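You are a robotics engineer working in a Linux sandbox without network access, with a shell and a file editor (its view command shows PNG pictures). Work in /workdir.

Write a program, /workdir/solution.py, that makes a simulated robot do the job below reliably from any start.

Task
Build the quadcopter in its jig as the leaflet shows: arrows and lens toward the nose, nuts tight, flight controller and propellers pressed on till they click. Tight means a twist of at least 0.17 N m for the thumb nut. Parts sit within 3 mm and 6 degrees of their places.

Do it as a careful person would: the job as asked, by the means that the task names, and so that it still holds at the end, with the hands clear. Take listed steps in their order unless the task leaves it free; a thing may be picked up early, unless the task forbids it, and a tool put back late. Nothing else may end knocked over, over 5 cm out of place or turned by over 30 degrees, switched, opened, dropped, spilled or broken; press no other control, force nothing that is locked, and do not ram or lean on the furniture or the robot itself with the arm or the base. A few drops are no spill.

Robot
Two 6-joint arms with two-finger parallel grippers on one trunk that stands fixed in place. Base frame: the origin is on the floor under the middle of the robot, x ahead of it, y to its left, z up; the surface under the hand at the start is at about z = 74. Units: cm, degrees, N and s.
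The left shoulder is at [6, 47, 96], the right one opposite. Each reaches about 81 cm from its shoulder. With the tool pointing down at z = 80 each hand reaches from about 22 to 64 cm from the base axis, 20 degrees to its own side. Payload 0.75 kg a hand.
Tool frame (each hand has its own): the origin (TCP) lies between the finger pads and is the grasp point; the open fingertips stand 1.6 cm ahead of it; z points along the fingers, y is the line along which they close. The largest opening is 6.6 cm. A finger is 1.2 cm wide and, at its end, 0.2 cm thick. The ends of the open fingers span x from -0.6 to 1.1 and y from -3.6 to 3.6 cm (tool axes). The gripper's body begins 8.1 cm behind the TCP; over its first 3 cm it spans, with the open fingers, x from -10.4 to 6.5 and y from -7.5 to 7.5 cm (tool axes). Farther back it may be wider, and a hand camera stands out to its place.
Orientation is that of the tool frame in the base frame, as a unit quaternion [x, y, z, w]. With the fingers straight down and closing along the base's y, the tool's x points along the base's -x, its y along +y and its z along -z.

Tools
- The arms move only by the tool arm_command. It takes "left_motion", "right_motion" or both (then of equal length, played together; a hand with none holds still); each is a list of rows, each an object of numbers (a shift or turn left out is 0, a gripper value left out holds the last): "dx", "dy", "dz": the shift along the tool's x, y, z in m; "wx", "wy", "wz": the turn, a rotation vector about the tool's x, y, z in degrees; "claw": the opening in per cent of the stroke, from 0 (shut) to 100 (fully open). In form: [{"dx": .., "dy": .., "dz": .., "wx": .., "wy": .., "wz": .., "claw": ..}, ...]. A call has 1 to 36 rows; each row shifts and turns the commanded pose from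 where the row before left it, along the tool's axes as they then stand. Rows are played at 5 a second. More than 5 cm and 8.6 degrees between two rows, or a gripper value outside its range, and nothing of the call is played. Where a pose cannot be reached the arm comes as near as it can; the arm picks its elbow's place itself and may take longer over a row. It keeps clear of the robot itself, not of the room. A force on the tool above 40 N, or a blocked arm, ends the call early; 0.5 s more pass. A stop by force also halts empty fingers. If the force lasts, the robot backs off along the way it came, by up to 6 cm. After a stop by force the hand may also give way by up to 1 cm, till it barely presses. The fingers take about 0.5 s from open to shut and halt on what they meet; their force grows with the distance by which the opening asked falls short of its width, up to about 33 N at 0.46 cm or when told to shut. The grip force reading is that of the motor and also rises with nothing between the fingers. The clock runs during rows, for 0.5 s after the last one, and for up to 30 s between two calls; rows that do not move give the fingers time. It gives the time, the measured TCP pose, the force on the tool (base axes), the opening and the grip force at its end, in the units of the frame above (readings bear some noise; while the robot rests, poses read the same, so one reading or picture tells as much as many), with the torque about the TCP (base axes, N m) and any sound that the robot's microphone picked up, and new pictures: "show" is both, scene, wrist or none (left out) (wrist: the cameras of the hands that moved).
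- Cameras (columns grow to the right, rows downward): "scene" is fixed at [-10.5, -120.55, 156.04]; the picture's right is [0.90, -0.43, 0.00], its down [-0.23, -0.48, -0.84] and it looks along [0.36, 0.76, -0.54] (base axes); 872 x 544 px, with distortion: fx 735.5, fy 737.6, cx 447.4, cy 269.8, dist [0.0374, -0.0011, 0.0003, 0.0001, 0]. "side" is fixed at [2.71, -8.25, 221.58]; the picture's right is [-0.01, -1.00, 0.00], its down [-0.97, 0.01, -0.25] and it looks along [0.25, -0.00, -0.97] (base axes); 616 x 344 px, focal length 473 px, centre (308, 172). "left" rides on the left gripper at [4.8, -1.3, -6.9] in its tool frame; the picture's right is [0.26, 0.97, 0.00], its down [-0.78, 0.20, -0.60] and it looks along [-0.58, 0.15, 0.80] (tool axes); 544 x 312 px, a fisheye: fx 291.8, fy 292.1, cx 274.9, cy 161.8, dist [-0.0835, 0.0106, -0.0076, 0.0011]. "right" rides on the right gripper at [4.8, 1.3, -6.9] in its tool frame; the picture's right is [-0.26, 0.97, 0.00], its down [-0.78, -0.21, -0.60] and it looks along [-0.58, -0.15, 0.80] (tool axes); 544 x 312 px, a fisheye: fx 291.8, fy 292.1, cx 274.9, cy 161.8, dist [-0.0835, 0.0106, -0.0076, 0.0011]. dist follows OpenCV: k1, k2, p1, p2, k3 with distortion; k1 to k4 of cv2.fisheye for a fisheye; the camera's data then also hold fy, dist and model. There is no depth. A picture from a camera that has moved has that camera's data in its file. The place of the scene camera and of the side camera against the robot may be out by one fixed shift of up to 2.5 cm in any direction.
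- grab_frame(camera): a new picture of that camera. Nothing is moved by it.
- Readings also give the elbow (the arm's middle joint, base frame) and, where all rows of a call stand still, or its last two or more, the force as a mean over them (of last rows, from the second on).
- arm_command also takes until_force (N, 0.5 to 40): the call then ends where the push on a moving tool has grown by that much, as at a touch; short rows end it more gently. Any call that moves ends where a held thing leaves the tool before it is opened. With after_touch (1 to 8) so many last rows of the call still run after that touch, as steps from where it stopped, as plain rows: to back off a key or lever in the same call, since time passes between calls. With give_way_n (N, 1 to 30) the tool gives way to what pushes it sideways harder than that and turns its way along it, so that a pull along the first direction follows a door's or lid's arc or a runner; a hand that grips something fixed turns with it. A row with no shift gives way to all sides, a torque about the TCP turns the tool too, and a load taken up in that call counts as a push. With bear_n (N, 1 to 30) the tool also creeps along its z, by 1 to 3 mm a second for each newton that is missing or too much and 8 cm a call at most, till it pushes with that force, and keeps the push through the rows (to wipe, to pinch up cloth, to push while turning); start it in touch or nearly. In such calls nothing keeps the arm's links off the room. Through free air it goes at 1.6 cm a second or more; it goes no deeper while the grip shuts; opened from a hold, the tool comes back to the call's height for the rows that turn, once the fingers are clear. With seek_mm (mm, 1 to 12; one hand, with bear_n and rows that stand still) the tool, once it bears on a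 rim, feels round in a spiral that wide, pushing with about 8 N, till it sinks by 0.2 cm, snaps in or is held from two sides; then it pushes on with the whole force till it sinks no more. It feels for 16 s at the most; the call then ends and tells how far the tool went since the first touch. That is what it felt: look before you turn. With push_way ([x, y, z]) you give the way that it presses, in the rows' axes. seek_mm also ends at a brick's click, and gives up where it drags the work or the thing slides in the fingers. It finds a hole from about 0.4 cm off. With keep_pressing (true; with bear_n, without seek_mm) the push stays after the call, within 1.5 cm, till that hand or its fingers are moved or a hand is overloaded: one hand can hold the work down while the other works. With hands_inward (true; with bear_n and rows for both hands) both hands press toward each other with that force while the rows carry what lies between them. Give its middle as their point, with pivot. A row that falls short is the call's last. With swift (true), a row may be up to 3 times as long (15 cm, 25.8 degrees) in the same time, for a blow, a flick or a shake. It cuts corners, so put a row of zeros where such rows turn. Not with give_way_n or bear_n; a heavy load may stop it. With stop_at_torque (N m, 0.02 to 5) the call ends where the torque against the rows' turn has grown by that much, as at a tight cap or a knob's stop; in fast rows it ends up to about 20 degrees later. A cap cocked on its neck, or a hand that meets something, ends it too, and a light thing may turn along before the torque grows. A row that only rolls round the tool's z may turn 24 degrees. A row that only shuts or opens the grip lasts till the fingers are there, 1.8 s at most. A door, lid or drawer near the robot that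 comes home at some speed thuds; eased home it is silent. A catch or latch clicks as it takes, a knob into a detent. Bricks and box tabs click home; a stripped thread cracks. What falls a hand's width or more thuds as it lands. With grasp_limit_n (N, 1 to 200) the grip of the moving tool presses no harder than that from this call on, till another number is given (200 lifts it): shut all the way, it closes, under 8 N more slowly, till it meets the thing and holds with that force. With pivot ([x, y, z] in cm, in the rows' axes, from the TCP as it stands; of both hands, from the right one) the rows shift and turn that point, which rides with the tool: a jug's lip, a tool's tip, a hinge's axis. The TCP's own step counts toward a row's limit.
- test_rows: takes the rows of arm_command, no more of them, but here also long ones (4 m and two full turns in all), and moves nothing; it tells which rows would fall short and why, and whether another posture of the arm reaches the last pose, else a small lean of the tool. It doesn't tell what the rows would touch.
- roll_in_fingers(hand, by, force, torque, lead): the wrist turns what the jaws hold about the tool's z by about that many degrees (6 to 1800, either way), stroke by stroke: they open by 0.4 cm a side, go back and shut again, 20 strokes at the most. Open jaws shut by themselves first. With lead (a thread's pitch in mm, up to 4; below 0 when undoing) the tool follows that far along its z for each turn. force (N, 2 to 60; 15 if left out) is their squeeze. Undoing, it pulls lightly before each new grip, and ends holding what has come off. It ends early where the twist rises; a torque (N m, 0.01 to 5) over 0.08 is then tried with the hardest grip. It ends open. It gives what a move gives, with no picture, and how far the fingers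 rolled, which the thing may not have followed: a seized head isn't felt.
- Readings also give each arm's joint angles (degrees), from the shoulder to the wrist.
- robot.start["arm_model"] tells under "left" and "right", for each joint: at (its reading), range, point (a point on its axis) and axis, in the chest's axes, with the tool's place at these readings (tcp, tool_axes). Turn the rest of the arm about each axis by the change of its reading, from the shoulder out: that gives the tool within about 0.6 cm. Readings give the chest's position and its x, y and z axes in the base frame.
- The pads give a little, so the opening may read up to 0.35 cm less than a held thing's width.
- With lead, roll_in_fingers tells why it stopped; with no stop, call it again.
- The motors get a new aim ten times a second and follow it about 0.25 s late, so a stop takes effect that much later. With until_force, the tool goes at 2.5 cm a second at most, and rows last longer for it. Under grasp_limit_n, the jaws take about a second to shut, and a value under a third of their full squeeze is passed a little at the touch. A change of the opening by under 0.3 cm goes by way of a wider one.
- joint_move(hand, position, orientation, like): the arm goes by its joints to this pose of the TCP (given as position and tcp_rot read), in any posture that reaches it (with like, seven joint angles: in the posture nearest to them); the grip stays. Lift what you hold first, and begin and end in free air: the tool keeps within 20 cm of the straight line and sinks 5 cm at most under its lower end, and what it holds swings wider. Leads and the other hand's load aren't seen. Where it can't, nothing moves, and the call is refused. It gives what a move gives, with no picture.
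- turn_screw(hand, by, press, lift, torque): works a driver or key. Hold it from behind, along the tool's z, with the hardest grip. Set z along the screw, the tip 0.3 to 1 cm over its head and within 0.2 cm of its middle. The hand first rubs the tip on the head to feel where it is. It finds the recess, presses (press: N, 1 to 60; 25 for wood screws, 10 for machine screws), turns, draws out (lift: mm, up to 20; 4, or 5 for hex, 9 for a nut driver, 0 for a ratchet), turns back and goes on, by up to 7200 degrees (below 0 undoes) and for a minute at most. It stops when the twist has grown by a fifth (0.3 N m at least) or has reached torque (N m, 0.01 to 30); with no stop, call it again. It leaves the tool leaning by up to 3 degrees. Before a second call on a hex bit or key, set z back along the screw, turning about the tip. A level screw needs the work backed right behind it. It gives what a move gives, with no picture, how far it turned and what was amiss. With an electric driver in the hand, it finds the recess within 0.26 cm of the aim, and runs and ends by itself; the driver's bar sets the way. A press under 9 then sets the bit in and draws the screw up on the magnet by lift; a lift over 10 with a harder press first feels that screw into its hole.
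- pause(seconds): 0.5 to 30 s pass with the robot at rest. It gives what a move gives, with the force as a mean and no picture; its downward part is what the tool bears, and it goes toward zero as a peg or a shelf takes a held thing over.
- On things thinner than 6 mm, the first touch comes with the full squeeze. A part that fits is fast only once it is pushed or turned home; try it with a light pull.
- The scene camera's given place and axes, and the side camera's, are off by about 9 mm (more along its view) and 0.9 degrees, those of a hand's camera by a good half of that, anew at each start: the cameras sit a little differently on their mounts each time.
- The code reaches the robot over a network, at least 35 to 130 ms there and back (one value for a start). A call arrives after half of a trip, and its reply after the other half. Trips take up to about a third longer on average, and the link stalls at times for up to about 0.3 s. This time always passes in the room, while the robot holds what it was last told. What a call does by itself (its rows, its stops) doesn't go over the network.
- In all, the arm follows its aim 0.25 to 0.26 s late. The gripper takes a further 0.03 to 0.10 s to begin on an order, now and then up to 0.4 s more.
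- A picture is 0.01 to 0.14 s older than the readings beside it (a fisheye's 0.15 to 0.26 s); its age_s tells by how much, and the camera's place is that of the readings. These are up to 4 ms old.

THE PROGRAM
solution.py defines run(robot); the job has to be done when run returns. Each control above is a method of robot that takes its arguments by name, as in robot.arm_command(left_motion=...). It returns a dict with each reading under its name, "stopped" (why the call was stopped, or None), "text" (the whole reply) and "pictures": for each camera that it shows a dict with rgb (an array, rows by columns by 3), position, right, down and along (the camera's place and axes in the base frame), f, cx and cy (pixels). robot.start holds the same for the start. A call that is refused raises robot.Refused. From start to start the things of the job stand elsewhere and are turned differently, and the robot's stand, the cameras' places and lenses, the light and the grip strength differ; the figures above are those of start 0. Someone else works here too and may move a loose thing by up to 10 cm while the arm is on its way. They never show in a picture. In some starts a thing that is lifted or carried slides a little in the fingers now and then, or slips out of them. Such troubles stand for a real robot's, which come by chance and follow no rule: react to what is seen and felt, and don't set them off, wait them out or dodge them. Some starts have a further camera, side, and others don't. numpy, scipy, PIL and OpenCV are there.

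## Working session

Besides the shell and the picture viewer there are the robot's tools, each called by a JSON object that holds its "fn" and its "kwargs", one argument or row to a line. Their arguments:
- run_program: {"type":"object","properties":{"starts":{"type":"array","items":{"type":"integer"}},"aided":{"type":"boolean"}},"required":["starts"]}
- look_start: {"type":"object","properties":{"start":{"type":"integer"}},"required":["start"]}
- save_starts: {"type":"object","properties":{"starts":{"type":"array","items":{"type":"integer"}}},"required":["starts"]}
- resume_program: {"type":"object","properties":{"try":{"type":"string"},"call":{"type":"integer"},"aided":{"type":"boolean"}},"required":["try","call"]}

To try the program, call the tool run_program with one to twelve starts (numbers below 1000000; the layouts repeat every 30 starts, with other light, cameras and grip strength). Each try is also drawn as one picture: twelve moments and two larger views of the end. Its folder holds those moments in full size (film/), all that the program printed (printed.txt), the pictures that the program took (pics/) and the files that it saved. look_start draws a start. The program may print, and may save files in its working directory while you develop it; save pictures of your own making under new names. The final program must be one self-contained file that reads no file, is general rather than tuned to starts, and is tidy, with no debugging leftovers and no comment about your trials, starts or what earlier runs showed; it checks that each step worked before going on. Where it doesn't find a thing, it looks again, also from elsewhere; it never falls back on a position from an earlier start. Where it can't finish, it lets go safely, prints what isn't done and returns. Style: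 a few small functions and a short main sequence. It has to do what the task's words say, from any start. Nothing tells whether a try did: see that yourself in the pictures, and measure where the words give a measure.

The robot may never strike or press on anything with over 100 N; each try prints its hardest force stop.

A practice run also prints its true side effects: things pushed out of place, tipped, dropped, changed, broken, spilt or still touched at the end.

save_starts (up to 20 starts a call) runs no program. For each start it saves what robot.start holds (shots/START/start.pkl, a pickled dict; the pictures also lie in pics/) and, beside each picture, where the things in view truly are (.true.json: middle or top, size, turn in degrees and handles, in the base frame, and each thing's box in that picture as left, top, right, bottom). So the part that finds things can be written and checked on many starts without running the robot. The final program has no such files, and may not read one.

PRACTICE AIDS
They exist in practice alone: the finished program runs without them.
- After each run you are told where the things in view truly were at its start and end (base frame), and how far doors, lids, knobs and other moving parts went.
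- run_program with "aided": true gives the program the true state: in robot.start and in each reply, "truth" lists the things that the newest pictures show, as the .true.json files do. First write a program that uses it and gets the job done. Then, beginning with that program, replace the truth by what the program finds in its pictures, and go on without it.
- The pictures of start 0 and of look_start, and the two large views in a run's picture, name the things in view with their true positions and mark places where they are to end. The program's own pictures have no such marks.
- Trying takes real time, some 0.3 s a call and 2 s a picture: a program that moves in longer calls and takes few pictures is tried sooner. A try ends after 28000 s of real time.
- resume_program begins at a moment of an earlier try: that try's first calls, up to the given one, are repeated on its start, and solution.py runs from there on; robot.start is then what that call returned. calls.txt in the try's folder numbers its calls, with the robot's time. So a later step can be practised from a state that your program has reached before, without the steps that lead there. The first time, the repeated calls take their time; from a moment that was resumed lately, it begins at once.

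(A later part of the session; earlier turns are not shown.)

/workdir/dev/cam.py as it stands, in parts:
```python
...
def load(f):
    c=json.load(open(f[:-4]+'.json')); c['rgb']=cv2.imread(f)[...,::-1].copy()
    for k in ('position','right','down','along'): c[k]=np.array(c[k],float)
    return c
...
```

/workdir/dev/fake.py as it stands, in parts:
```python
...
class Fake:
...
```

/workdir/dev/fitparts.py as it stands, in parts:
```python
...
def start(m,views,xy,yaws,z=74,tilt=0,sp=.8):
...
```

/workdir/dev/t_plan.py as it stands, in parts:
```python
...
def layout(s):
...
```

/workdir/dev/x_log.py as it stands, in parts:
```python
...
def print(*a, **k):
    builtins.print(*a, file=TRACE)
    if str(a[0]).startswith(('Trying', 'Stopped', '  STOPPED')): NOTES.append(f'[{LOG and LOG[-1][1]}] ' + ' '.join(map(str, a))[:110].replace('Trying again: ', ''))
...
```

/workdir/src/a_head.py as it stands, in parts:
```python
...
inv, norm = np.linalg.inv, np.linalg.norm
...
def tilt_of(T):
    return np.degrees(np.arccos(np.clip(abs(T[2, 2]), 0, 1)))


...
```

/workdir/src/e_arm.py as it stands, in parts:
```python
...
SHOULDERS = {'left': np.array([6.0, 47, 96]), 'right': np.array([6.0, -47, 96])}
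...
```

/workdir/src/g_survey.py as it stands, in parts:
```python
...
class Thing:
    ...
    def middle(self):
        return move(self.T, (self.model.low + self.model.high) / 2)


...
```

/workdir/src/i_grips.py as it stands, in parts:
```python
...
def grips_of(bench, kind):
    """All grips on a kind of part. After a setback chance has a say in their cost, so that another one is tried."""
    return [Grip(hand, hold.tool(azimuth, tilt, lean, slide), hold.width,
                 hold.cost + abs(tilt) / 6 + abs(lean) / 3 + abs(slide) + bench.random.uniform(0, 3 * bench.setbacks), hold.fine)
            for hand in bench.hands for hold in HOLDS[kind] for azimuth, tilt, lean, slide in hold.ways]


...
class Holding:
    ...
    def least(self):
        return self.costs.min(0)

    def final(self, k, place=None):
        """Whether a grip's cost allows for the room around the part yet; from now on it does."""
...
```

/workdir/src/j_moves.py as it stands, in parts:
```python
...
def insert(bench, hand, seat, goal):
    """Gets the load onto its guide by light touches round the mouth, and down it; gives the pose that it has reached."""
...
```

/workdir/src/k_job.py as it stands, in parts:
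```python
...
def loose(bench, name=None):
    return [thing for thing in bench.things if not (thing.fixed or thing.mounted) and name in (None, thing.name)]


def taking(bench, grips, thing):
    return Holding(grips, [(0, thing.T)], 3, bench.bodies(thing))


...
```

```bash
cd /workdir; python3 - <<'E'
import sys; sys.path.insert(0,'/workdir/dev')
from t_plan import *
for s in (0,2,5,8,10,17,22,25):
    st=pickle.load(open(f'/tmp/found{s}.pkl','rb')); print(s,[h['errors'][:6].round(1) for h in st['hands']], [(t['T'][:2,3].round(),round(min(norm(t['T'][:2,3]-S[:2]) for S in SHOULDERS.values()))) for t in st['things'] if t['name']=='nut'])
print([j['range'] for j in Fake(0).start['arm_model']['right']['joints']] if 'joints' in Fake(0).start['arm_model']['right'] else Fake(0).start['arm_model']['right'])
for s in range(30):
    b=layout(s)
    for t in loose(b):
        d=min(norm(t.middle[:2]-S[:2]) for S in SHOULDERS.values())
        if d>66 and t.kind!='nut':
            g=grips_of(b,t.kind); H=taking(b,g,t); n0=(H.least<np.inf).sum()
            while not H.final(H.least.argmin()): pass
            if H.least.min()>6: print(s,t.name,t.middle[:2].round(1),round(d,1),'reach',n0,'cost',H.least.min().round(1),round(tilt_of(g[H.least.argmin()].tool)),b.hands[int(t.middle[1]<0)].errors[:6].round(1))
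E
```

```text
0 [array([-0.5,  0.1,  0. ,  1.2, -1.3, -0.6]), array([ 0.8,  0.7, -0.7, -2.3, -0.1, -2.8])] [(array([ 37., -51.]), 31), (array([ 67., -38.]), 62), (array([ 60., -30.]), 57), (array([ 61., -19.]), 62)]
2 [array([ 0.9, -0.2,  0.1, -1.4,  2.3,  4.9]), array([-0.3, -0. , -0.2,  1.8,  1.1,  2.9])] [(array([50., -4.]), 62), (array([34., -3.]), 52), (array([ 47., -20.]), 49), (array([ 40., -36.]), 35)]
5 [array([-0.7, -0.2,  0.3,  1.6, -0.7, -2.7]), array([-1. , -0.5,  0.5,  2. ,  0.8, -1.7])] [(array([ 55., -21.]), 55), (array([ 41., -29.]), 40), (array([ 56., -37.]), 51), (array([ 43., -37.]), 39)]
8 [array([-0.7,  0.4, -0.5,  1. ,  0.5,  2.7]), array([ 0.4,  0.3, -0. , -2.1,  1.2,  2.8])] [(array([ 52., -35.]), 48), (array([ 42., -22.]), 44), (array([56., -7.]), 64), (array([ 31., -33.]), 28)]
10 [array([ 1.5, -0.5,  0.6, -2.1,  1.1, -3. ]), array([-1.7, -1. ,  0.7,  5.7, -1.4, -0.6])] [(array([33., -6.]), 49), (array([ 58., -34.]), 53), (array([ 49., -58.]), 44), (array([ 34., -62.]), 31)]
17 [array([-2.1,  0.5, -0.4,  5. , -1.1,  0.2]), array([ 0.6,  0.4, -0.4, -2.4,  0.4,  0.9])] [(array([ 43., -33.]), 40), (array([ 36., -32.]), 34), (array([ 28., -30.]), 28), (array([ 45., -19.]), 48)]
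22 [array([ 0.3, -0.5,  0.5,  0. ,  1.5,  0.6]), array([ 0.1, -0.4,  0.6, -0.1,  0.2,  0.8])] [(array([34.,  1.]), 54), (array([ 46., -16.]), 51), (array([ 59., -13.]), 63), (array([ 31., -44.]), 25)]
25 [array([ 0.7, -0.3,  0.2, -2.5, -0.9, -4.2]), array([-1.8, -0.3,  0.2,  3.8,  0.3, -1.3])] [(array([ 30., -38.]), 26), (array([ 61., -32.]), 57), (array([ 33., -30.]), 32), (array([ 29., -44.]), 23)]
{'at': [16.55, 5.79, 0.0, 96.73, 0.04, 78.64, 16.51], 'range': [[-175.0, 175.0], [-104.0, 70.0], [0.0, 0.0], [2.0, 178.0], [-175.0, 175.0], [-105.0, 126.0], [-175.0, 175.0]], 'point': [[6.0, -47.0, -4.8], [6.0, -47.0, 0.0], [6.0, -47.0, 0.0], [14.58, -44.45, 29.25], [33.3, -38.89, 24.91], [42.65, -36.11, 22.74], [42.45, -36.16, 12.27]], 'axis': [[0.0, 0.0, 1.0], [-0.2848, 0.9586, 0.0], [0.0, 0.0, 0.0], [-0.2848, 0.9586, 0.0], [0.9358, 0.278, -0.2168], [-0.2846, 0.9586, 0.0006], [-0.0195, -0.0051, -0.9998]], 'slides': [False, False, False, False, False, False, False], 'tcp': [42.27, -36.21, 2.77], 'tool_axes': [[-0.9998, 0.0004, 0.0187], [0.0003, 1.0, -0.0052], [-0.0187, -0.0051, -0.9998]]}
2 spacer [66.4 -5.6] 73.2 reach 1 cost 7.8 46 [-0.7  1.5  0.6 -1.1  2.  -0.6]
5 camera [65.3 -5.4] 72.4 reach 0 cost inf 0 [-1.1 -1.6  1.5  3.3  0.5 -2.5]
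5 white propeller [ 71.6 -22.5] 70.0 reach 19 cost 7.8 42 [-1.1 -1.6  1.5  3.3  0.5 -2.5]
7 white propeller [59.9  7.9] 66.6 reach 27 cost 7.2 30 [ 0.   0.6 -0.5 -1.8 -0.9 -2. ]
8 orange propeller [ 71.6 -25.7] 69.0 reach 0 cost inf 0 [-1.9  1.8  1.9  2.8  1.5 -0.1]
13 orange propeller [60.7  5.4] 68.7 reach 14 cost 9.7 42 [ 3.7 -6.2  1.9  0.1  2.6  0.8]
13 orange propeller [ 76.1 -32.1] 71.7 reach 0 cost inf 0 [ 3.7  0.1 -1.   1.2  0.9 -0.7]
17 orange propeller [59.6 -2.4] 69.7 reach 24 cost 8.2 40 [-1.6 -1.7 -0.4 -0.1 -4.6  1.9]
19 orange propeller [59.6  5. ] 68.1 reach 13 cost 7.5 30 [-0.7  2.   0.8 -1.2  1.3 -2.9]
21 white propeller [ 72.8 -23.2] 70.9 reach 5 cost 12.1 44 [-1.6 -2.2 -0.4  1.7  1.2  1.3]
24 spacer [62.8 -3.2] 71.7 reach 4 cost 6.1 46 [ 1.2 -2.6  1.9 -2.3 -0.4  1.8]
25 white propeller [ 73.7 -29.3] 70.0 reach 16 cost 8.7 36 [ 2.1 -1.1  4.5  3.9 -0.5 -0.3]
25 white propeller [62.6  2. ] 72.3 reach 0 cost inf 0 [ 0.7 -0.  -1.1 -4.6  0.   1.9]
28 white propeller [72.7 35.2] 67.7 reach 15 cost 6.8 26 [-2.4  0.3 -0.5 -1.   0.6  1.9]
```

```bash
cd /workdir && ls && wc -l src/*.py dev/*.py && cat src/a_head.py src/b_solids.py
```

```text
dev
pics
runs
shots
solution.py
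src
start0
    95 src/a_head.py
   137 src/b_solids.py
   241 src/c_vision.py
   145 src/d_map.py
   225 src/e_arm.py
    75 src/f_space.py
   145 src/g_survey.py
   104 src/h_parts.py
   168 src/i_grips.py
   315 src/j_moves.py
   139 src/k_job.py
    17 dev/build.py
    10 dev/calls.py
    29 dev/cam.py
    11 dev/dims.py
    18 dev/fake.py
    17 dev/fing.py
    22 dev/fitjig.py
    28 dev/fitparts.py
    13 dev/hid.py
    15 dev/jigs.py
    63 dev/kin.py
    45 dev/lib.py
    12 dev/mont.py
    31 dev/parts_par.py
    35 dev/runlib.py
    16 dev/show.py
     9 dev/sub.py
    13 dev/t_find.py
    36 dev/t_plan.py
     8 dev/v5.py
    37 dev/x_data.py
    21 dev/x_e1.py
    18 dev/x_e10.py
    17 dev/x_e2.py
    24 dev/x_e3.py
    23 dev/x_e4.py
    26 dev/x_e5.py
    24 dev/x_e6.py
    27 dev/x_e7.py
    28 dev/x_e8.py
    22 dev/x_e9.py
    23 dev/x_fric.py
    19 dev/x_job.py
    85 dev/x_log.py
    13 dev/x_survey.py
  2644 total
"""Builds the quadcopter in its jig, guided by the two hand cameras.

Lengths are in cm, angles in degrees, poses are 4 x 4 matrices. Every part has a 3-D model whose
edges are fitted to the pictures: on the table to grasp it, in the fingers to know how it is held,
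and on the jig to check that it sits. The jig, fitted in the same way, tells where the hand truly is.
"""
import itertools
from collections import Counter
from functools import lru_cache

import cv2
import numpy as np
from scipy.optimize import least_squares
from scipy.spatial import ConvexHull
from scipy.spatial.transform import Rotation

inv, norm = np.linalg.inv, np.linalg.norm


class Unfinished(Exception):
    """The job can't go on."""


class Mishap(Exception):
    """A step has failed, but may be tried again."""


class Lost(Mishap):
    """A part has to be looked for anew."""

    def __init__(self, thing, why):
        super().__init__(f'a {thing.name} {why}')
        self.thing = thing


# ---------------------------------------------------------------- poses

def rot(axis, degrees):
    c, s = np.cos(np.radians(degrees)), np.sin(np.radians(degrees))
    i, j, k = {'x': (0, 1, 2), 'y': (1, 2, 0), 'z': (2, 0, 1)}[axis]
    R = np.zeros((*c.shape, 3, 3))
    R[..., i, i], R[..., j, j], R[..., j, k], R[..., k, j], R[..., k, k] = 1, c, -s, s, c
    return R


def pose(position=(0, 0, 0), R=np.eye(3)):
    T = np.eye(4)
    T[:3, :3], T[:3, 3] = R, position
    return T


def flat(x, y, z, yaw=0.0):
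    return pose((x, y, z), rot('z', yaw))


def lifted(T, height):
    return pose((0, 0, height)) @ T


def backed(T, way):
    return T @ pose((0, 0, -way))


def move(T, points):
    return np.asarray(points, float) @ T[:3, :3].T + T[:3, 3]


def from_vector(v):
    """The pose that shifts by v[:3] and turns by the rotation vector v[3:]."""
    return pose(v[:3], cv2.Rodrigues(np.radians(np.asarray(v[3:], float)))[0])


def to_vector(T):
    return np.r_[T[:3, 3], Rotation.from_matrix(T[:3, :3]).as_rotvec(degrees=True)]


def blend(A, B, share):
    return A @ from_vector(to_vector(inv(A) @ B) * share)


def yaw_of(T):
    return np.degrees(np.arctan2(T[1, 0], T[0, 0]))


def tilt_of(T):
    return np.degrees(np.arccos(np.clip(abs(T[2, 2]), 0, 1)))


def wrapped(degrees, period=360):
    return (degrees + period / 2) % period - period / 2


def unit(v):
    return v / (norm(v, axis=-1, keepdims=True) + 1e-12)


# ---------------------------------------------------------------- models of the things

TABLE = 74.0
EDGE_WEIGHT = 0.5
COLOURS = dict(  # red, green, blue and shine
    table=(135, 180, 158, 0), board=(205, 200, 188, 0), orange=(228, 115, 45, 0.1), disc=(172, 174, 186, 0.2),
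    navy=(52, 60, 84, 0.05), carbon=(72, 72, 74, 0.15), seat=(135, 150, 195, 0.05), steel=(165, 165, 160, 0.25),
    black=(25, 26, 26, 0.1), red=(140, 35, 35, 0.2), brass=(160, 125, 50, 0.35), white=(225, 225, 220, 0),
    blue=(50, 100, 190, 0.05), pcb=(35, 66, 48, 0.17), yellow=(200, 160, 40, 0.05), silver=(175, 178, 182, 0.2),
    anodised=(205, 100, 25, 0.32))


class Solid:
    """The convex hull of some points, in one colour."""

    def __init__(self, points, colour):
        self.points, self.paint, self.colour = np.asarray(points, float), colour, COLOURS[colour]
        hull = ConvexHull(self.points)
        self.planes = np.unique(hull.equations.round(7), axis=0)
        face, corner = np.nonzero(hull.neighbors > np.arange(len(hull.neighbors))[:, None])
        normals = np.stack([hull.equations[face, :3], hull.equations[hull.neighbors[face, corner], :3]], 1)
        real = (normals[:, 0] * normals[:, 1]).sum(1) < 0.9999
        self.edges = hull.simplices[face[:, None], (corner[:, None] + (1, 2)) % 3][real]
        self.normals, self.faces = normals[real], hull.simplices


class Model:
    def __init__(self, *solids):
        self.solids = solids
        self.ends = np.concatenate([s.points[s.edges] for s in solids])
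        self.normals = np.concatenate([s.normals for s in solids])
        self.sharp = (self.normals[:, 0] * self.normals[:, 1]).sum(1) < 0.5
        self.owner = np.concatenate([np.full(len(s.edges), i) for i, s in enumerate(solids)])
        self.centres = np.array([(s.points.min(0) + s.points.max(0)) / 2 for s in solids])
        self.radii = np.array([norm(s.points - c, axis=1).max() for s, c in zip(solids, self.centres)])
        self.low, self.high = self.ends.min((0, 1)), self.ends.max((0, 1))


def prism(corners, z0, z1, colour):
    return Solid([(x, y, z) for z in (z0, z1) for x, y in corners], colour)


def box(x0, x1, y0, y1, z0, z1, colour):
    return prism([(x0, y0), (x1, y0), (x1, y1), (x0, y1)], z0, z1, colour)


def lathe(rings, colour, x=0.0, y=0.0, T=np.eye(4), sides=24):
    """A round solid from its (radius, height) rings."""
    angles = np.arange(sides) * 2 * np.pi / sides
    mean = 2 / (1 + np.sinc(1 / sides))
    return Solid(move(T, [(x + mean * r * np.cos(a), y + mean * r * np.sin(a), z) for r, z in rings for a in angles]), colour)


def cylinder(r, z0, z1, colour, x=0.0, y=0.0, **options):
    return lathe([(r, z0), (r, z1)], colour, x, y, **options)


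def spot(r, z, colour, x=0.0, y=0.0):
    return cylinder(r, z - 0.01, z + 0.005, colour, x, y)


def arrow(z, tip, neck, tail, head, shaft):
    return [prism([(tip, 0), (neck, head), (neck, -head)], z - 0.01, z + 0.005, 'white'),
            box(neck - 0.01, tail, -shaft, shaft, z - 0.01, z + 0.005, 'white')]


# The jig's x points away from its nose. A part's origin is the middle of its underside
# (of a motor arm: its hole for the post), and its x is the jig's once it is mounted.
CORNERS = ((1, 1), (1, -1), (-1, 1), (-1, -1))
BOARD, DECK, POST, POST_TOP, MOTOR = 0.8, 2.1, 2.6, 6.4, 9.05


def jig_model():
    solids = [box(-11.75, 11.75, -11.75, 11.75, 0, BOARD, 'board'), box(-7.47, 4.66, -4.05, 4.05, BOARD, 1.6, 'navy'),
              box(-6.8, 4.0, -3.4, 3.4, 1.5, DECK, 'carbon')]
    solids += [box(*wall, DECK, 3.1, 'seat') for wall in (
        (-6.56, -6.34, -1.56, 1.56), (-4.09, -3.87, -1.56, 1.56), (-6.56, -3.87, -1.56, -1.34), (-6.56, -3.87, 1.34, 1.56))]
    for a, b in CORNERS:
        solids += [spot(1.9, BOARD, 'disc' if a == b else 'orange', 9 * a, 9 * b),
                   cylinder(0.24, DECK, POST_TOP, 'steel', POST * a, POST * b, sides=10),
                   cylinder(0.19, DECK, DECK + 0.38, 'steel', POST * a / 2, POST * b / 2, sides=8)]
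    return Model(*solids)


def arm_model(colour):
    return Model(box(-2.53, MOTOR, -0.69, 0.69, 0, 0.5, 'carbon'), box(2.77, 5.27, -0.57, 0.57, 0.5, 0.86, colour),
                 cylinder(1.5, 0, 0.5, 'carbon', MOTOR), cylinder(1.0, -1.3, 0, 'black', MOTOR),
                 cylinder(1.38, 0.5, 1.12, 'black', MOTOR), cylinder(1.38, 1.12, 2.27, colour, MOTOR),
                 cylinder(0.24, 2.27, 3.38, 'steel', MOTOR, sides=10),
                 spot(0.26, 0.5, 'black'), spot(0.23, 0.5, 'black', -1.85))


def propeller_model(colour, handed):
    stations = ((0.6, 0.39, 0.97, -0.4, 0.51), (1.4, 0.65, 1.0, -0.5, 0.44), (2.4, 0.94, 1.01, -0.65, 0.45),
                (3.4, 0.96, 0.96, -0.66, 0.49), (4.4, 0.8, 0.88, -0.6, 0.56), (5.4, 0.5, 0.81, -0.53, 0.63),
                (6.3, -0.05, 0.72, -0.25, 0.7))
    blades = [Solid([(way * x, way * handed * y, z + dz) for x, *edges in pair for y, z in (edges[:2], edges[2:])
                     for dz in (-0.03, 0.03)], colour) for way in (1, -1) for pair in itertools.pairwise(stations)]
    return Model(lathe([(0.79, 0), (0.79, 1.33), (0.67, 1.6), (0.4, 1.78), (0.1, 1.85)], colour), *blades)


def leaflet_model():
    face = [(x + back, y, z) for x, z in ((0, 0), (12.5, 26.9)) for y in (-21, 21) for back in (0, 0.3)]
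    return Model(Solid(face, 'white'))


@lru_cache(maxsize=64)
def fingers_model(opening):
    """Both fingers in the tool's frame."""
    wedge = [(0.88, 0, 1.63), (-0.08, 0, 1.67), (0.88, 0.1, 1.6), (-0.08, 0.1, 1.63), (2.11, 0.5, -3.93),
             (1.8, 2.42, -3.38), (-2.6, 0.33, -6.5), (-2.2, 2.3, -4.6), (2.1, 0.7, -7.5)]
    knuckle = [(1.6 + 1.1 * np.cos(a), y, -5.2 + 1.55 * np.sin(a)) for a in np.arange(10) * np.pi / 5 for y in (0.65, 2.55)]
    knuckle += [(x, y, -8.5) for x in (-2, 1.2) for y in (0.5, 3.2)]
    return Model(*(Solid([(x, side * (y + opening / 2), z) for x, y, z in points], 'black')
                   for side in (1, -1) for points in (wedge, knuckle)))


MODELS = {
    'jig': jig_model(),
    'leaflet': leaflet_model(),
    'rack': Model(box(-1.78, 1.78, -10.5, 10.5, 0, 0.5, 'board')),
    'rail': Model(box(-11.45, 11.45, -1.17, 1.17, 0, 0.45, 'board'), box(-10.45, 10.45, -0.5, 0.5, 0.45, 1.3, 'board')),
    'orange arm': arm_model('anodised'),
    'silver arm': arm_model('silver'),
    'power board': Model(box(-3.4, 3.4, -3.4, 3.4, 0, 0.25, 'carbon'), box(-1.85, 1.85, -1.85, 1.85, 0.25, 1.15, 'pcb'),
                         *arrow(1.15, -1.45, -0.69, 0.02, 0.63, 0.22), box(0.74, 1.09, -0.79, 0.79, 1.15, 1.55, 'board'),
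                         box(3.3, 5.2, -0.75, 0.75, 0.25, 1.0, 'yellow')),
    'flight controller': Model(box(-1.8, 1.8, -1.8, 1.8, 0, 1.2, 'blue'), *arrow(1.2, -1.15, 0.02, 1.12, 0.97, 0.35)),
    'camera': Model(box(-1, 1, -1.2, 1.2, 0, 2.8, 'red'), cylinder(0.75, 1, 2, 'black', T=pose((0, 0, 2.0), rot('y', -90)))),
    'spacer': Model(cylinder(0.64, 0, 2.6, 'red'), spot(0.27, 2.6, 'black')),
    'top plate': Model(box(-3.4, 3.4, -3.4, 3.4, 0, 0.25, 'carbon'), lathe([(1.24, 0.25), (1.24, 1.17), (1.06, 1.35)], 'white')),
    'nut': Model(cylinder(1.05, 0.45, 1.6, 'brass'), cylinder(0.65, 0, 0.46, 'brass'), spot(0.265, 1.6, 'black')),
    'orange propeller': propeller_model('orange', 1),
    'white propeller': propeller_model('white', -1),
}
```

```bash
cd /workdir && cat src/c_vision.py src/d_map.py
```

```text
# ---------------------------------------------------------------- fitting models to pictures

class View:
    """A hand camera's picture; T is the best knowledge of the camera's pose."""

    def __init__(self, picture, gain=1.0):
        self.picture, self.gain = picture['rgb'], white_balance(picture['rgb'], gain)
        self.mask = np.zeros(self.picture.shape[:2], np.uint8)
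        self.focal = np.array([picture['f'], picture['fy']])
        self.centre = np.array([picture['cx'], picture['cy']])
        self.dist = np.r_[picture['dist'][::-1], 1.0]
        axes = np.array([picture['right'], picture['down'], picture['along']]).T
        self.T = pose(picture['position'], Rotation.from_matrix(axes).as_matrix())

    @property
    def rgb(self):
        return self.picture * np.float32(self.gain)

    def project(self, points):
        """Pixels of points given in the camera's frame."""
        off_axis = np.hypot(points[..., 0], points[..., 1]) + 1e-9
        angle = np.minimum(np.arctan2(off_axis, points[..., 2]), 1.35)
        scale = angle * np.polyval(self.dist, angle ** 2) / off_axis
        return points[..., :2] * scale[..., None] * self.focal + self.centre

    def pixels(self, points):
        return self.project(move(inv(self.T), points))

    def inside(self, pixels, margin=4):
        height, width = self.mask.shape
        u, v = pixels[..., 0], pixels[..., 1]
        in_lens = norm((pixels - self.centre) / self.focal, axis=-1) < 0.93
        return in_lens & (u > margin) & (u < width - 1 - margin) & (v > margin) & (v < height - 1 - margin)

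    def hide(self, model, T, margin=2):
        """Masks what a model, given in the camera's frame, covers."""
        mask = np.zeros_like(self.mask)
        for solid in model.solids:
            corners = move(T, solid.points[solid.faces])
            rings = np.concatenate([np.linspace(corners[:, k - 1], corners[:, k], 6, axis=1) for k in range(3)], 1)
            for ring in np.rint(self.project(rings)).astype(np.int32, order='C'):
                cv2.fillPoly(mask, [ring], 1)
        self.mask = cv2.dilate(mask, cv2.getStructuringElement(cv2.MORPH_ELLIPSE, (2 * margin + 1,) * 2))

    def sees(self, pixels):
        u, v = (np.clip(np.rint(pixels[..., k]), 0, self.mask.shape[1 - k] - 1).astype(int) for k in (0, 1))
        return self.inside(pixels) & (self.mask[v, u] == 0)

    def colours(self, pixels):
        pixels = pixels.astype(np.float32)
        seen = cv2.remap(np.float32(self.picture), pixels[..., 0], pixels[..., 1], cv2.INTER_LINEAR, borderMode=cv2.BORDER_REPLICATE)
        return seen * np.float32(self.gain)


def white_balance(rgb, default):
    """The gains that give the green table its standard colour."""
    pixels = rgb[::3, ::3].reshape(-1, 3).astype(float)
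    red, green, blue = (pixels * default).T
    table = pixels[(green > 1.12 * red) & (green > 0.98 * blue) & (green > 70) & (pixels.max(1) < 250)]
    if len(table) < 500:
        return default
    low, high = np.percentile(table[:, 1], (40, 90))
    return COLOURS['table'][:3] / np.median(table[(table[:, 1] >= low) & (table[:, 1] <= high)], axis=0)


def cast(eye, rays, bodies):
    """What rays from the eye meet first: distance, body, solid and the colour to expect."""
    with np.errstate(divide='ignore'):
        depth = np.where(rays[:, 2] < 0, (TABLE - eye[2]) / rays[:, 2], 1e6) + 3.0
    owner = np.full((len(rays), 2), -1)
    colour = np.tile(np.array(COLOURS['table'], np.float32), (len(rays), 1))
    for b, (model, T) in enumerate(bodies):
        origin, ways = move(inv(T), eye), rays @ T[:3, :3]
        offsets = model.centres - origin
        along = ways @ offsets.T
        near = (offsets ** 2).sum(1) - np.maximum(along, 0) ** 2 < model.radii ** 2
        for s in np.flatnonzero(near.any(0)):
            solid, ids = model.solids[s], np.flatnonzero(near[:, s])
            slope = ways[ids] @ solid.planes[:, :3].T + 1e-12
            t = -(solid.planes[:, :3] @ origin + solid.planes[:, 3]) / slope
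            entries = np.where(slope < 0, t, -1e9)
            entry = entries.max(1)
            hit = (entry < np.where(slope > 0, t, 1e9).min(1)) & (entry > 0) & (entry < depth[ids])
            upward = solid.planes[entries[hit].argmax(1), :3] @ T[2, :3]
            ids = ids[hit]
            depth[ids], owner[ids] = entry[hit], (b, s)
            colour[ids] = solid.colour
            colour[ids, :3] *= 0.65 + 0.35 * np.maximum(upward, 0)[:, None]
    return depth, owner, colour


class Outline:
    """Points on the visible edges of some bodies, with the colours expected on both sides."""

    def __init__(self, view, bodies, others=(), spacing=3.0):
        eye = view.T[:3, 3]
        found = [self.sample(view, model, T, b, spacing) for b, (model, T) in enumerate(bodies)]
        points, tangents, owner, edge, share = (np.concatenate(a) for a in zip(*found))
        distance = norm(points - eye, axis=1)
        aside = unit(np.cross(tangents, points - eye)) * (1.8 * distance / view.focal[0])[:, None]
        rays = unit(np.concatenate([points + aside, points - aside]) - eye)
        depth, met, colour = (a.reshape(2, len(points), *a.shape[1:]) for a in cast(eye, rays, [*bodies, *others]))
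        own = (met == owner).all(2)
        keep = own.any(0) & (own | (depth > distance * 0.985 - 0.05)).all(0)
        keep &= norm(tone(colour[0, :, :3]) - tone(colour[1, :, :3]), axis=1) > 0.09
        pixels = view.pixels(points)
        along = unit(view.pixels(points + 0.01 * tangents) - pixels)
        normals = along[:, ::-1] * (1, -1)
        normals *= np.sign(((view.pixels(points + aside) - pixels) * normals).sum(1))[:, None]
        self.view, self.points, self.pixels, self.normals = view, points[keep], pixels[keep], normals[keep]
        self.sides, self.owner, self.edge, self.share = colour[:, keep], owner[keep], edge[keep], share[keep]
        self.crease = own.all(0)[keep]

    @staticmethod
    def sample(view, model, T, body, spacing):
        eye = move(inv(T), view.T[:3, 3])
        facing = np.einsum('efk,ek->ef', model.normals, eye - model.ends[:, 0]) > 0
        edges = np.flatnonzero((facing[:, 0] != facing[:, 1]) | (facing.all(1) & model.sharp))
        ends = move(T, model.ends[edges])
        rays = unit(ends - view.T[:3, 3])
        lengths = np.r_[0, np.cumsum(norm(rays[:, 0] - rays[:, 1], axis=1) * view.focal[0])]
        where = np.interp(np.arange(spacing / 2, lengths[-1], spacing), lengths, np.arange(len(lengths)))
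        index, share = where.astype(int), where % 1
        way = ends[index, 1] - ends[index, 0]
        points = ends[index, 0] + share[:, None] * way
        keep = view.sees(view.pixels(points))
        edges = edges[index[keep]]
        owner = np.c_[np.full(len(edges), body), model.owner[edges]]
        return points[keep], unit(way[keep]), owner, edges, share[keep]

    def profiles(self, reach):
        """How well the picture shows the expected edge at each half pixel across it, and its slope."""
        offsets = np.arange(-reach - 2.5, reach + 2.6, 0.5)
        line = self.pixels[:, None] + offsets[:, None] * self.normals[:, None]
        along = self.normals[:, None, ::-1] * (1, -1)
        seen = sum(self.view.colours(line + k * along) for k in (-1, 0, 1)) / 3
        slope = norm(seen[:, 7:-3] - seen[:, 3:-7], axis=2)
        sharp = np.minimum(1.3 * slope / (norm(seen[:, 10:] - seen[:, :-10], axis=2) + 6), 1)
        shade = tone(seen)
        first, second = shade[:, 9:-1], shade[:, 1:-9]
        expected = [under_light(colour[:, None], side) for colour, side in zip(self.sides, (seen[:, 9:-1], seen[:, 1:-9]))]
        step = np.where(self.crease[:, None, None], np.float32([0.2, 0, 0]) * np.sign(
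            self.sides[0, :, :1] - self.sides[1, :, :1])[:, None], expected[0] - expected[1])
        change = np.maximum(((first - second) * unit(step)).sum(2), 0)
        agree = change / (norm(first - second, axis=2) + 0.01)
        strength = np.tanh(change / (0.3 * norm(step, axis=2) + 0.05))
        like = np.exp(-(((first - expected[0]) ** 2).sum(2) + ((second - expected[1]) ** 2).sum(2)) / 0.2)
        score = sharp * agree ** 2 * strength * (0.2 + 0.8 * like) * self.view.sees(line[:, 5:-5])
        return offsets[5:-5], score, slope

    def matches(self, reach):
        """For each point the offset to its edge in the picture, and how good that edge is."""
        offsets, score, slope = self.profiles(reach)
        peak = (slope[:, 1:-1] >= slope[:, :-2]) & (slope[:, 1:-1] > slope[:, 2:])
        rank = score[:, 1:-1] * peak * np.exp(-0.7 * (offsets[1:-1] / reach) ** 2)
        n, best = np.arange(len(rank)), rank.argmax(1) + 1
        before, at, after = slope[n, best - 1], slope[n, best], slope[n, best + 1]
        shift = np.clip(0.25 * (before - after) / np.minimum(before - 2 * at + after, -1e-6), -0.25, 0.25)
        return offsets[best] + shift, score[n, best] * peak[n, best - 1]

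    def jacobian(self, frame):
        """Pixels across each edge for each cm and degree that the bodies move in this frame."""
        local = move(inv(frame), self.points)
        steps = np.eye(6) * 0.01
        moved = np.array([self.view.pixels(move(frame @ from_vector(step), local)) for step in steps])
        return np.einsum('jnk,nk->nj', moved - self.pixels, self.normals) / 0.01


def tone(rgb):
    """Colours as brightness and two tints; brightness counts little, as it changes with the light."""
    return np.log(rgb + 25) @ np.array([[0.17, 0.707, -0.408], [0.17, -0.707, -0.408], [0.17, 0, 0.816]], np.float32)


def under_light(colour, seen):
    """The tone nearest to a seen colour that a colour (with its shine) may take in shade or glare."""
    colour, shine = colour[..., :3], colour[..., 3]
    glare = np.clip(seen.min(-1) - 1.05 * colour.min(-1), 0, 500 * shine)
    expected = tone(np.minimum(colour + glare[..., None], 255))
    expected[..., 0] += np.clip(tone(seen)[..., 0] - expected[..., 0], -0.16 - shine / 2, 0.04 + shine / 3)
    return expected


class Fit:
    """Fits bodies that move together with a frame; spread is the doubt about that frame's pose."""

    def __init__(self, view, bodies, frame, spread, others=(), reach=10, spacing=3.0):
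        self.view, self.others, self.spacing = view, others, spacing
        self.bodies = [(model, inv(frame) @ T) for model, T in bodies]
        self.start = self.T = frame
        spread = np.asarray(spread, float)
        self.prior = np.diag(spread ** -2.0) if spread.ndim == 1 else inv(spread)
        self.information, self.score, self.count = np.zeros((6, 6)), 0.0, 0
        if reach > 4:
            self.search(reach)
        for reach in (4, 2.5, 2):
            self.refine(reach)

    def outline(self):
        return Outline(self.view, [(model, self.T @ T) for model, T in self.bodies], self.others, self.spacing)

    def search(self, reach):
        """Tries many poses at once and narrows down on the best."""
        outline = self.outline()
        if len(outline.points) < 8:
            return
        pick = slice(None, None, len(outline.points) // 300 + 1)
        score, J = outline.profiles(reach)[1][pick].astype(np.float32), outline.jacobian(self.T)[pick]
        doubt = inv(self.prior + J.T @ J / len(J) / reach ** 2)
        random, best, n = np.random.default_rng(0), np.zeros((1, 6)), np.arange(len(J))
        for scale, blur in ((1.0, 4.0), (0.4, 3.0), (0.2, 2.0), (0.1, 1.0)):
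            smooth = cv2.GaussianBlur(score, (0, 1), blur) * blur ** 0.5
            smooth[:, [0, -1]] = 0
            tries = best[random.integers(len(best), size=1500)]
            tries = np.r_[best, tries + scale * random.multivariate_normal(np.zeros(6), doubt, 1500)]
            index = np.clip(np.rint(2 * (tries @ J.T + reach)), 0, 4 * reach).astype(int)
            merit = smooth[n, index].mean(1) - 0.004 * np.einsum('ti,ij,tj->t', tries, self.prior, tries)
            best = tries[np.argsort(-merit)[:12]]
        self.T = self.T @ from_vector(best[0])

    def refine(self, reach):
        outline = self.outline()
        self.count = len(outline.points)
        if self.count < 8:
            self.score = 0.0
            return
        (offset, quality), J = outline.matches(reach), outline.jacobian(self.T)
        drift, step = to_vector(inv(self.start) @ self.T), np.zeros(6)
        for width in np.array([0.6, 0.45, 0.3, 0.3, 0.3]) * reach:
            weight = quality / (1 + ((offset - J @ step) / width) ** 2) ** 2
            self.information = (J.T * weight) @ J * EDGE_WEIGHT
            step = np.linalg.solve(self.information + self.prior,
                                   (J.T * weight) @ offset * EDGE_WEIGHT - self.prior @ drift)
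        self.T = self.T @ from_vector(step)
        self.agreement = (quality > 0.2) * np.exp(-0.5 * (offset - J @ step) ** 2)
        self.score, self.last = float(self.agreement.mean()), outline

    @property
    def doubt(self):
        return inv(self.information + self.prior)


# ---------------------------------------------------------------- finding things on the table

CLASSES = dict(table=('table',), dark=('carbon', 'black', 'navy'), board=('board',), white=('white',),
               grey=('silver', 'disc', 'steel'), red=('red',), orange=('orange', 'anodised'), brass=('brass', 'yellow'),
               blue=('blue', 'seat'), pcb=('pcb',))
CLASS_OF = {paint: i for i, paints in enumerate(CLASSES.values()) for paint in paints}
BARE = CLASS_OF['table']
CELL, CORNER, CELLS = 0.2, np.array([14.0, -76.0]), (390, 750)
LAYERS = np.array([0.3, 1.1, 2.0, 3.0])


def cells_of(points):
    index = np.rint((points[..., :2] - CORNER) / CELL).astype(int)
    return np.clip(index[..., 0], 0, CELLS[0] - 1), np.clip(index[..., 1], 0, CELLS[1] - 1)


@lru_cache
def cell_centres():
    return np.moveaxis(np.indices(CELLS), 0, -1) * CELL + CORNER


def on_table(places, height=0.0):
    return np.insert(places, 2, TABLE + height, -1)


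@lru_cache
def class_table():
    """How well each colour, in 64 steps a channel, fits each class in shade, light or glare."""
    seen = tone(np.moveaxis(np.indices((64, 64, 64)), 0, -1).astype(np.float32) * 4 + 2)
    misfit = np.full((64, 64, 64, len(CLASSES)), np.inf, np.float32)
    for paint, c in CLASS_OF.items():
        *colour, shine = COLOURS[paint]
        for light, glare in [*zip((0.45, 0.6, 0.72, 0.85, 1, 1.12), [0] * 6), *zip([1] * 4, (100, 200, 350, 500))]:
            expected = tone(np.minimum(light * np.float32(colour) + glare * shine, 255).astype(np.float32))
            rare = 0.012 * (1 - light) ** 2 + 2e-5 * glare * (shine > 0)
            misfit[..., c] = np.minimum(misfit[..., c], ((seen - expected) ** 2 * (0.5, 1, 1)).sum(-1) + rare)
    return np.exp((misfit.min(-1, keepdims=True) - misfit) / 0.004)


def classes_of(rgb):
    return class_table()[tuple(np.moveaxis(np.minimum(rgb, 255).astype(int) // 4, -1, 0))]


def from_above(model, T, grid):
    """Height and solid of a model's top over the points of a grid; the solid is -1 beside it."""
    height, which = np.full(len(grid), -np.inf), np.full(len(grid), -1)
    for s, solid in enumerate(model.solids):
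        corners = move(T, solid.points)[:, :2]
        ids = np.flatnonzero(((grid >= corners.min(0)) & (grid <= corners.max(0))).all(1))
        planes = solid.planes @ inv(T)
        rise = np.where(abs(planes[:, 2]) < 1e-6, 1e-6, planes[:, 2])
        z = -(grid[ids] @ planes[:, :2].T + planes[:, 3]) / rise
        top = np.where(rise > 0, z, np.inf).min(1)
        hit = (top >= np.where(rise < 0, z, -np.inf).max(1)) & (top > height[ids])
        height[ids[hit]], which[ids[hit]] = top[hit], s
    return height, which


def plan_of(model, T):
    """The height of a model's top above the table, and its solid, in each cell."""
    height, which = from_above(model, T, cell_centres().reshape(-1, 2))
    return np.maximum(height - TABLE, 0).reshape(CELLS), which.reshape(CELLS)


def pattern(model, rest):
    """What a resting model looks like from above: for each colour class its points and layers."""
    corners = move(rest, model.ends.reshape(-1, 3))[:, :2]
    step = max(0.2, np.sqrt(np.ptp(corners, axis=0).prod()) / 30)
    axes = [np.arange(low - 2 - 2 * step, high + 2 + 2 * step, step) for low, high in zip(corners.min(0), corners.max(0))]
    grid = np.stack(np.meshgrid(*axes, indexing='ij'), -1)
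    height, which = (a.reshape(grid.shape[:2]) for a in from_above(model, rest, grid.reshape(-1, 2)))
    classes = np.array([CLASS_OF[solid.paint] for solid in model.solids] + [-1])[which]
    layer = abs(np.maximum(height, 0)[..., None] - LAYERS).argmin(-1)
    low = (which >= 0) & (height < 3.5)
    away = cv2.distanceTransform((~low).astype(np.uint8), cv2.DIST_L2, 3) * step
    areas = {int(c): (classes == c) & low for c in np.unique(classes[low])}
    areas = {c: area for c, area in areas.items() if area.sum() * step ** 2 > 0.7}
    areas[BARE] = (which < 0) & (away > 0.6) & (away < 0.9 + step)
    return {c: (grid[area][::area.sum() // 70 + 1], layer[area][::area.sum() // 70 + 1]) for c, area in areas.items()}


def sight(view, points):
    """The pixels of some points, and how much this picture tells about each."""
    distance, pixels = norm(points - view.T[:3, 3], axis=-1), view.pixels(points)
    steep = (view.T[2, 3] - points[..., 2]) / distance
    return pixels, steep ** 4 * (30 / np.maximum(distance, 20)) ** 2 * (view.sees(pixels) & (steep > 0.4))


class Mosaic:
    """The share of pictures that show each colour class at each cell and at a few heights."""

    def __init__(self, views):
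        self.shares = np.zeros((len(LAYERS), *CELLS, len(CLASSES)), np.float32)
        self.ground, total = np.zeros(CELLS), np.zeros((len(LAYERS), *CELLS, 1), np.float32)
        for view in views:
            classes = classes_of(view.rgb)
            coarse = sight(view, on_table(cell_centres()[::10, ::10]))[1] > 0
            shown = cv2.resize(cv2.dilate(coarse.astype(np.uint8), np.ones((5, 5))), CELLS[::-1], interpolation=cv2.INTER_NEAREST)
            for (k, z), cells in itertools.product(enumerate(LAYERS), np.array_split(np.argwhere(shown), 6)):
                pixels, weight = sight(view, on_table(cells * CELL + CORNER, z))
                (i, j), (u, v), weight = cells[weight > 0].T, np.rint(pixels[weight > 0]).astype(int).T, weight[weight > 0, None]
                self.shares[k, i, j] += classes[v, u] * weight
                total[k, i, j] += weight
        self.shares /= total + 1e-6

    def explain(self, model, T):
        """Counts what a known thing shows of itself as bare ground."""
        height, which = plan_of(model, T)
        own = classes_of(np.array([solid.colour[:3] for solid in model.solids]))[which[which >= 0]]
        shares = self.shares[:, which >= 0]
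        bare = np.maximum(shares[..., BARE], 0.8 * (shares * own).max(-1))
        self.shares[:, which >= 0] = shares * (1 - 0.7 * own ** 0.5)
        self.shares[:, which >= 0, BARE] = bare
        self.ground = np.maximum(self.ground, height)

    def bare(self):
        """The cells where there is nothing but the table and known things."""
        cells = (self.shares[0, ..., BARE] > 0.5) | (self.ground > 0)
        return cv2.morphologyEx(cells.astype(np.uint8), cv2.MORPH_CLOSE, np.ones((13, 13))) > 0

    def search(self, model, rest, yaws, allowed, count, step=1):
        """The best places for a model, as (score, pose)."""
        def match(places, turn, stride):
            shares = [self.shares[layer[::stride], *cells_of(places[:, None] + (points[::stride] - anchor) @ turn.T), c]
                      for c, (points, layer) in areas.items()]
            return np.exp(np.mean([np.log(0.85 * share + 0.15).mean(1) + 0.3 * np.log(share.mean(1) + 0.02) for share in shares], axis=0))

        areas = pattern(model, rest)
        key = min((c for c in areas if c != BARE), key=lambda c: (self.shares[1, ..., c] * allowed).sum())
        anchor = areas[key][0][norm(areas[key][0] - areas[key][0].mean(0), axis=1).argmin()]
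        near = self.shares[..., key].max(0) * allowed > 0.25
        near[np.arange(CELLS[0]) % step > 0] = near[:, np.arange(CELLS[1]) % step > 0] = False
        found, best, cells = [], [], cell_centres()[near]
        for yaw in yaws:
            turn = rot('z', yaw)[:2, :2]
            places = cells[np.argsort(-match(cells, turn, 7))[:4000 // len(yaws) + 100]]
            found += [(score, place, yaw) for score, place in zip(match(places, turn, 1), places) if score > 0.2]
        apart = max(1.6, 0.3 * (model.high - model.low).max())
        found.sort(key=lambda item: -item[0])
        while found and len(best) < count:
            score, place, yaw = found[0]
            best.append((float(score), flat(*place - rot('z', yaw)[:2, :2] @ anchor, TABLE, yaw) @ rest))
            found = [item for item in found if abs(item[1] - place).max() > apart or abs(wrapped(item[2] - yaw)) > 120]
        return best
```

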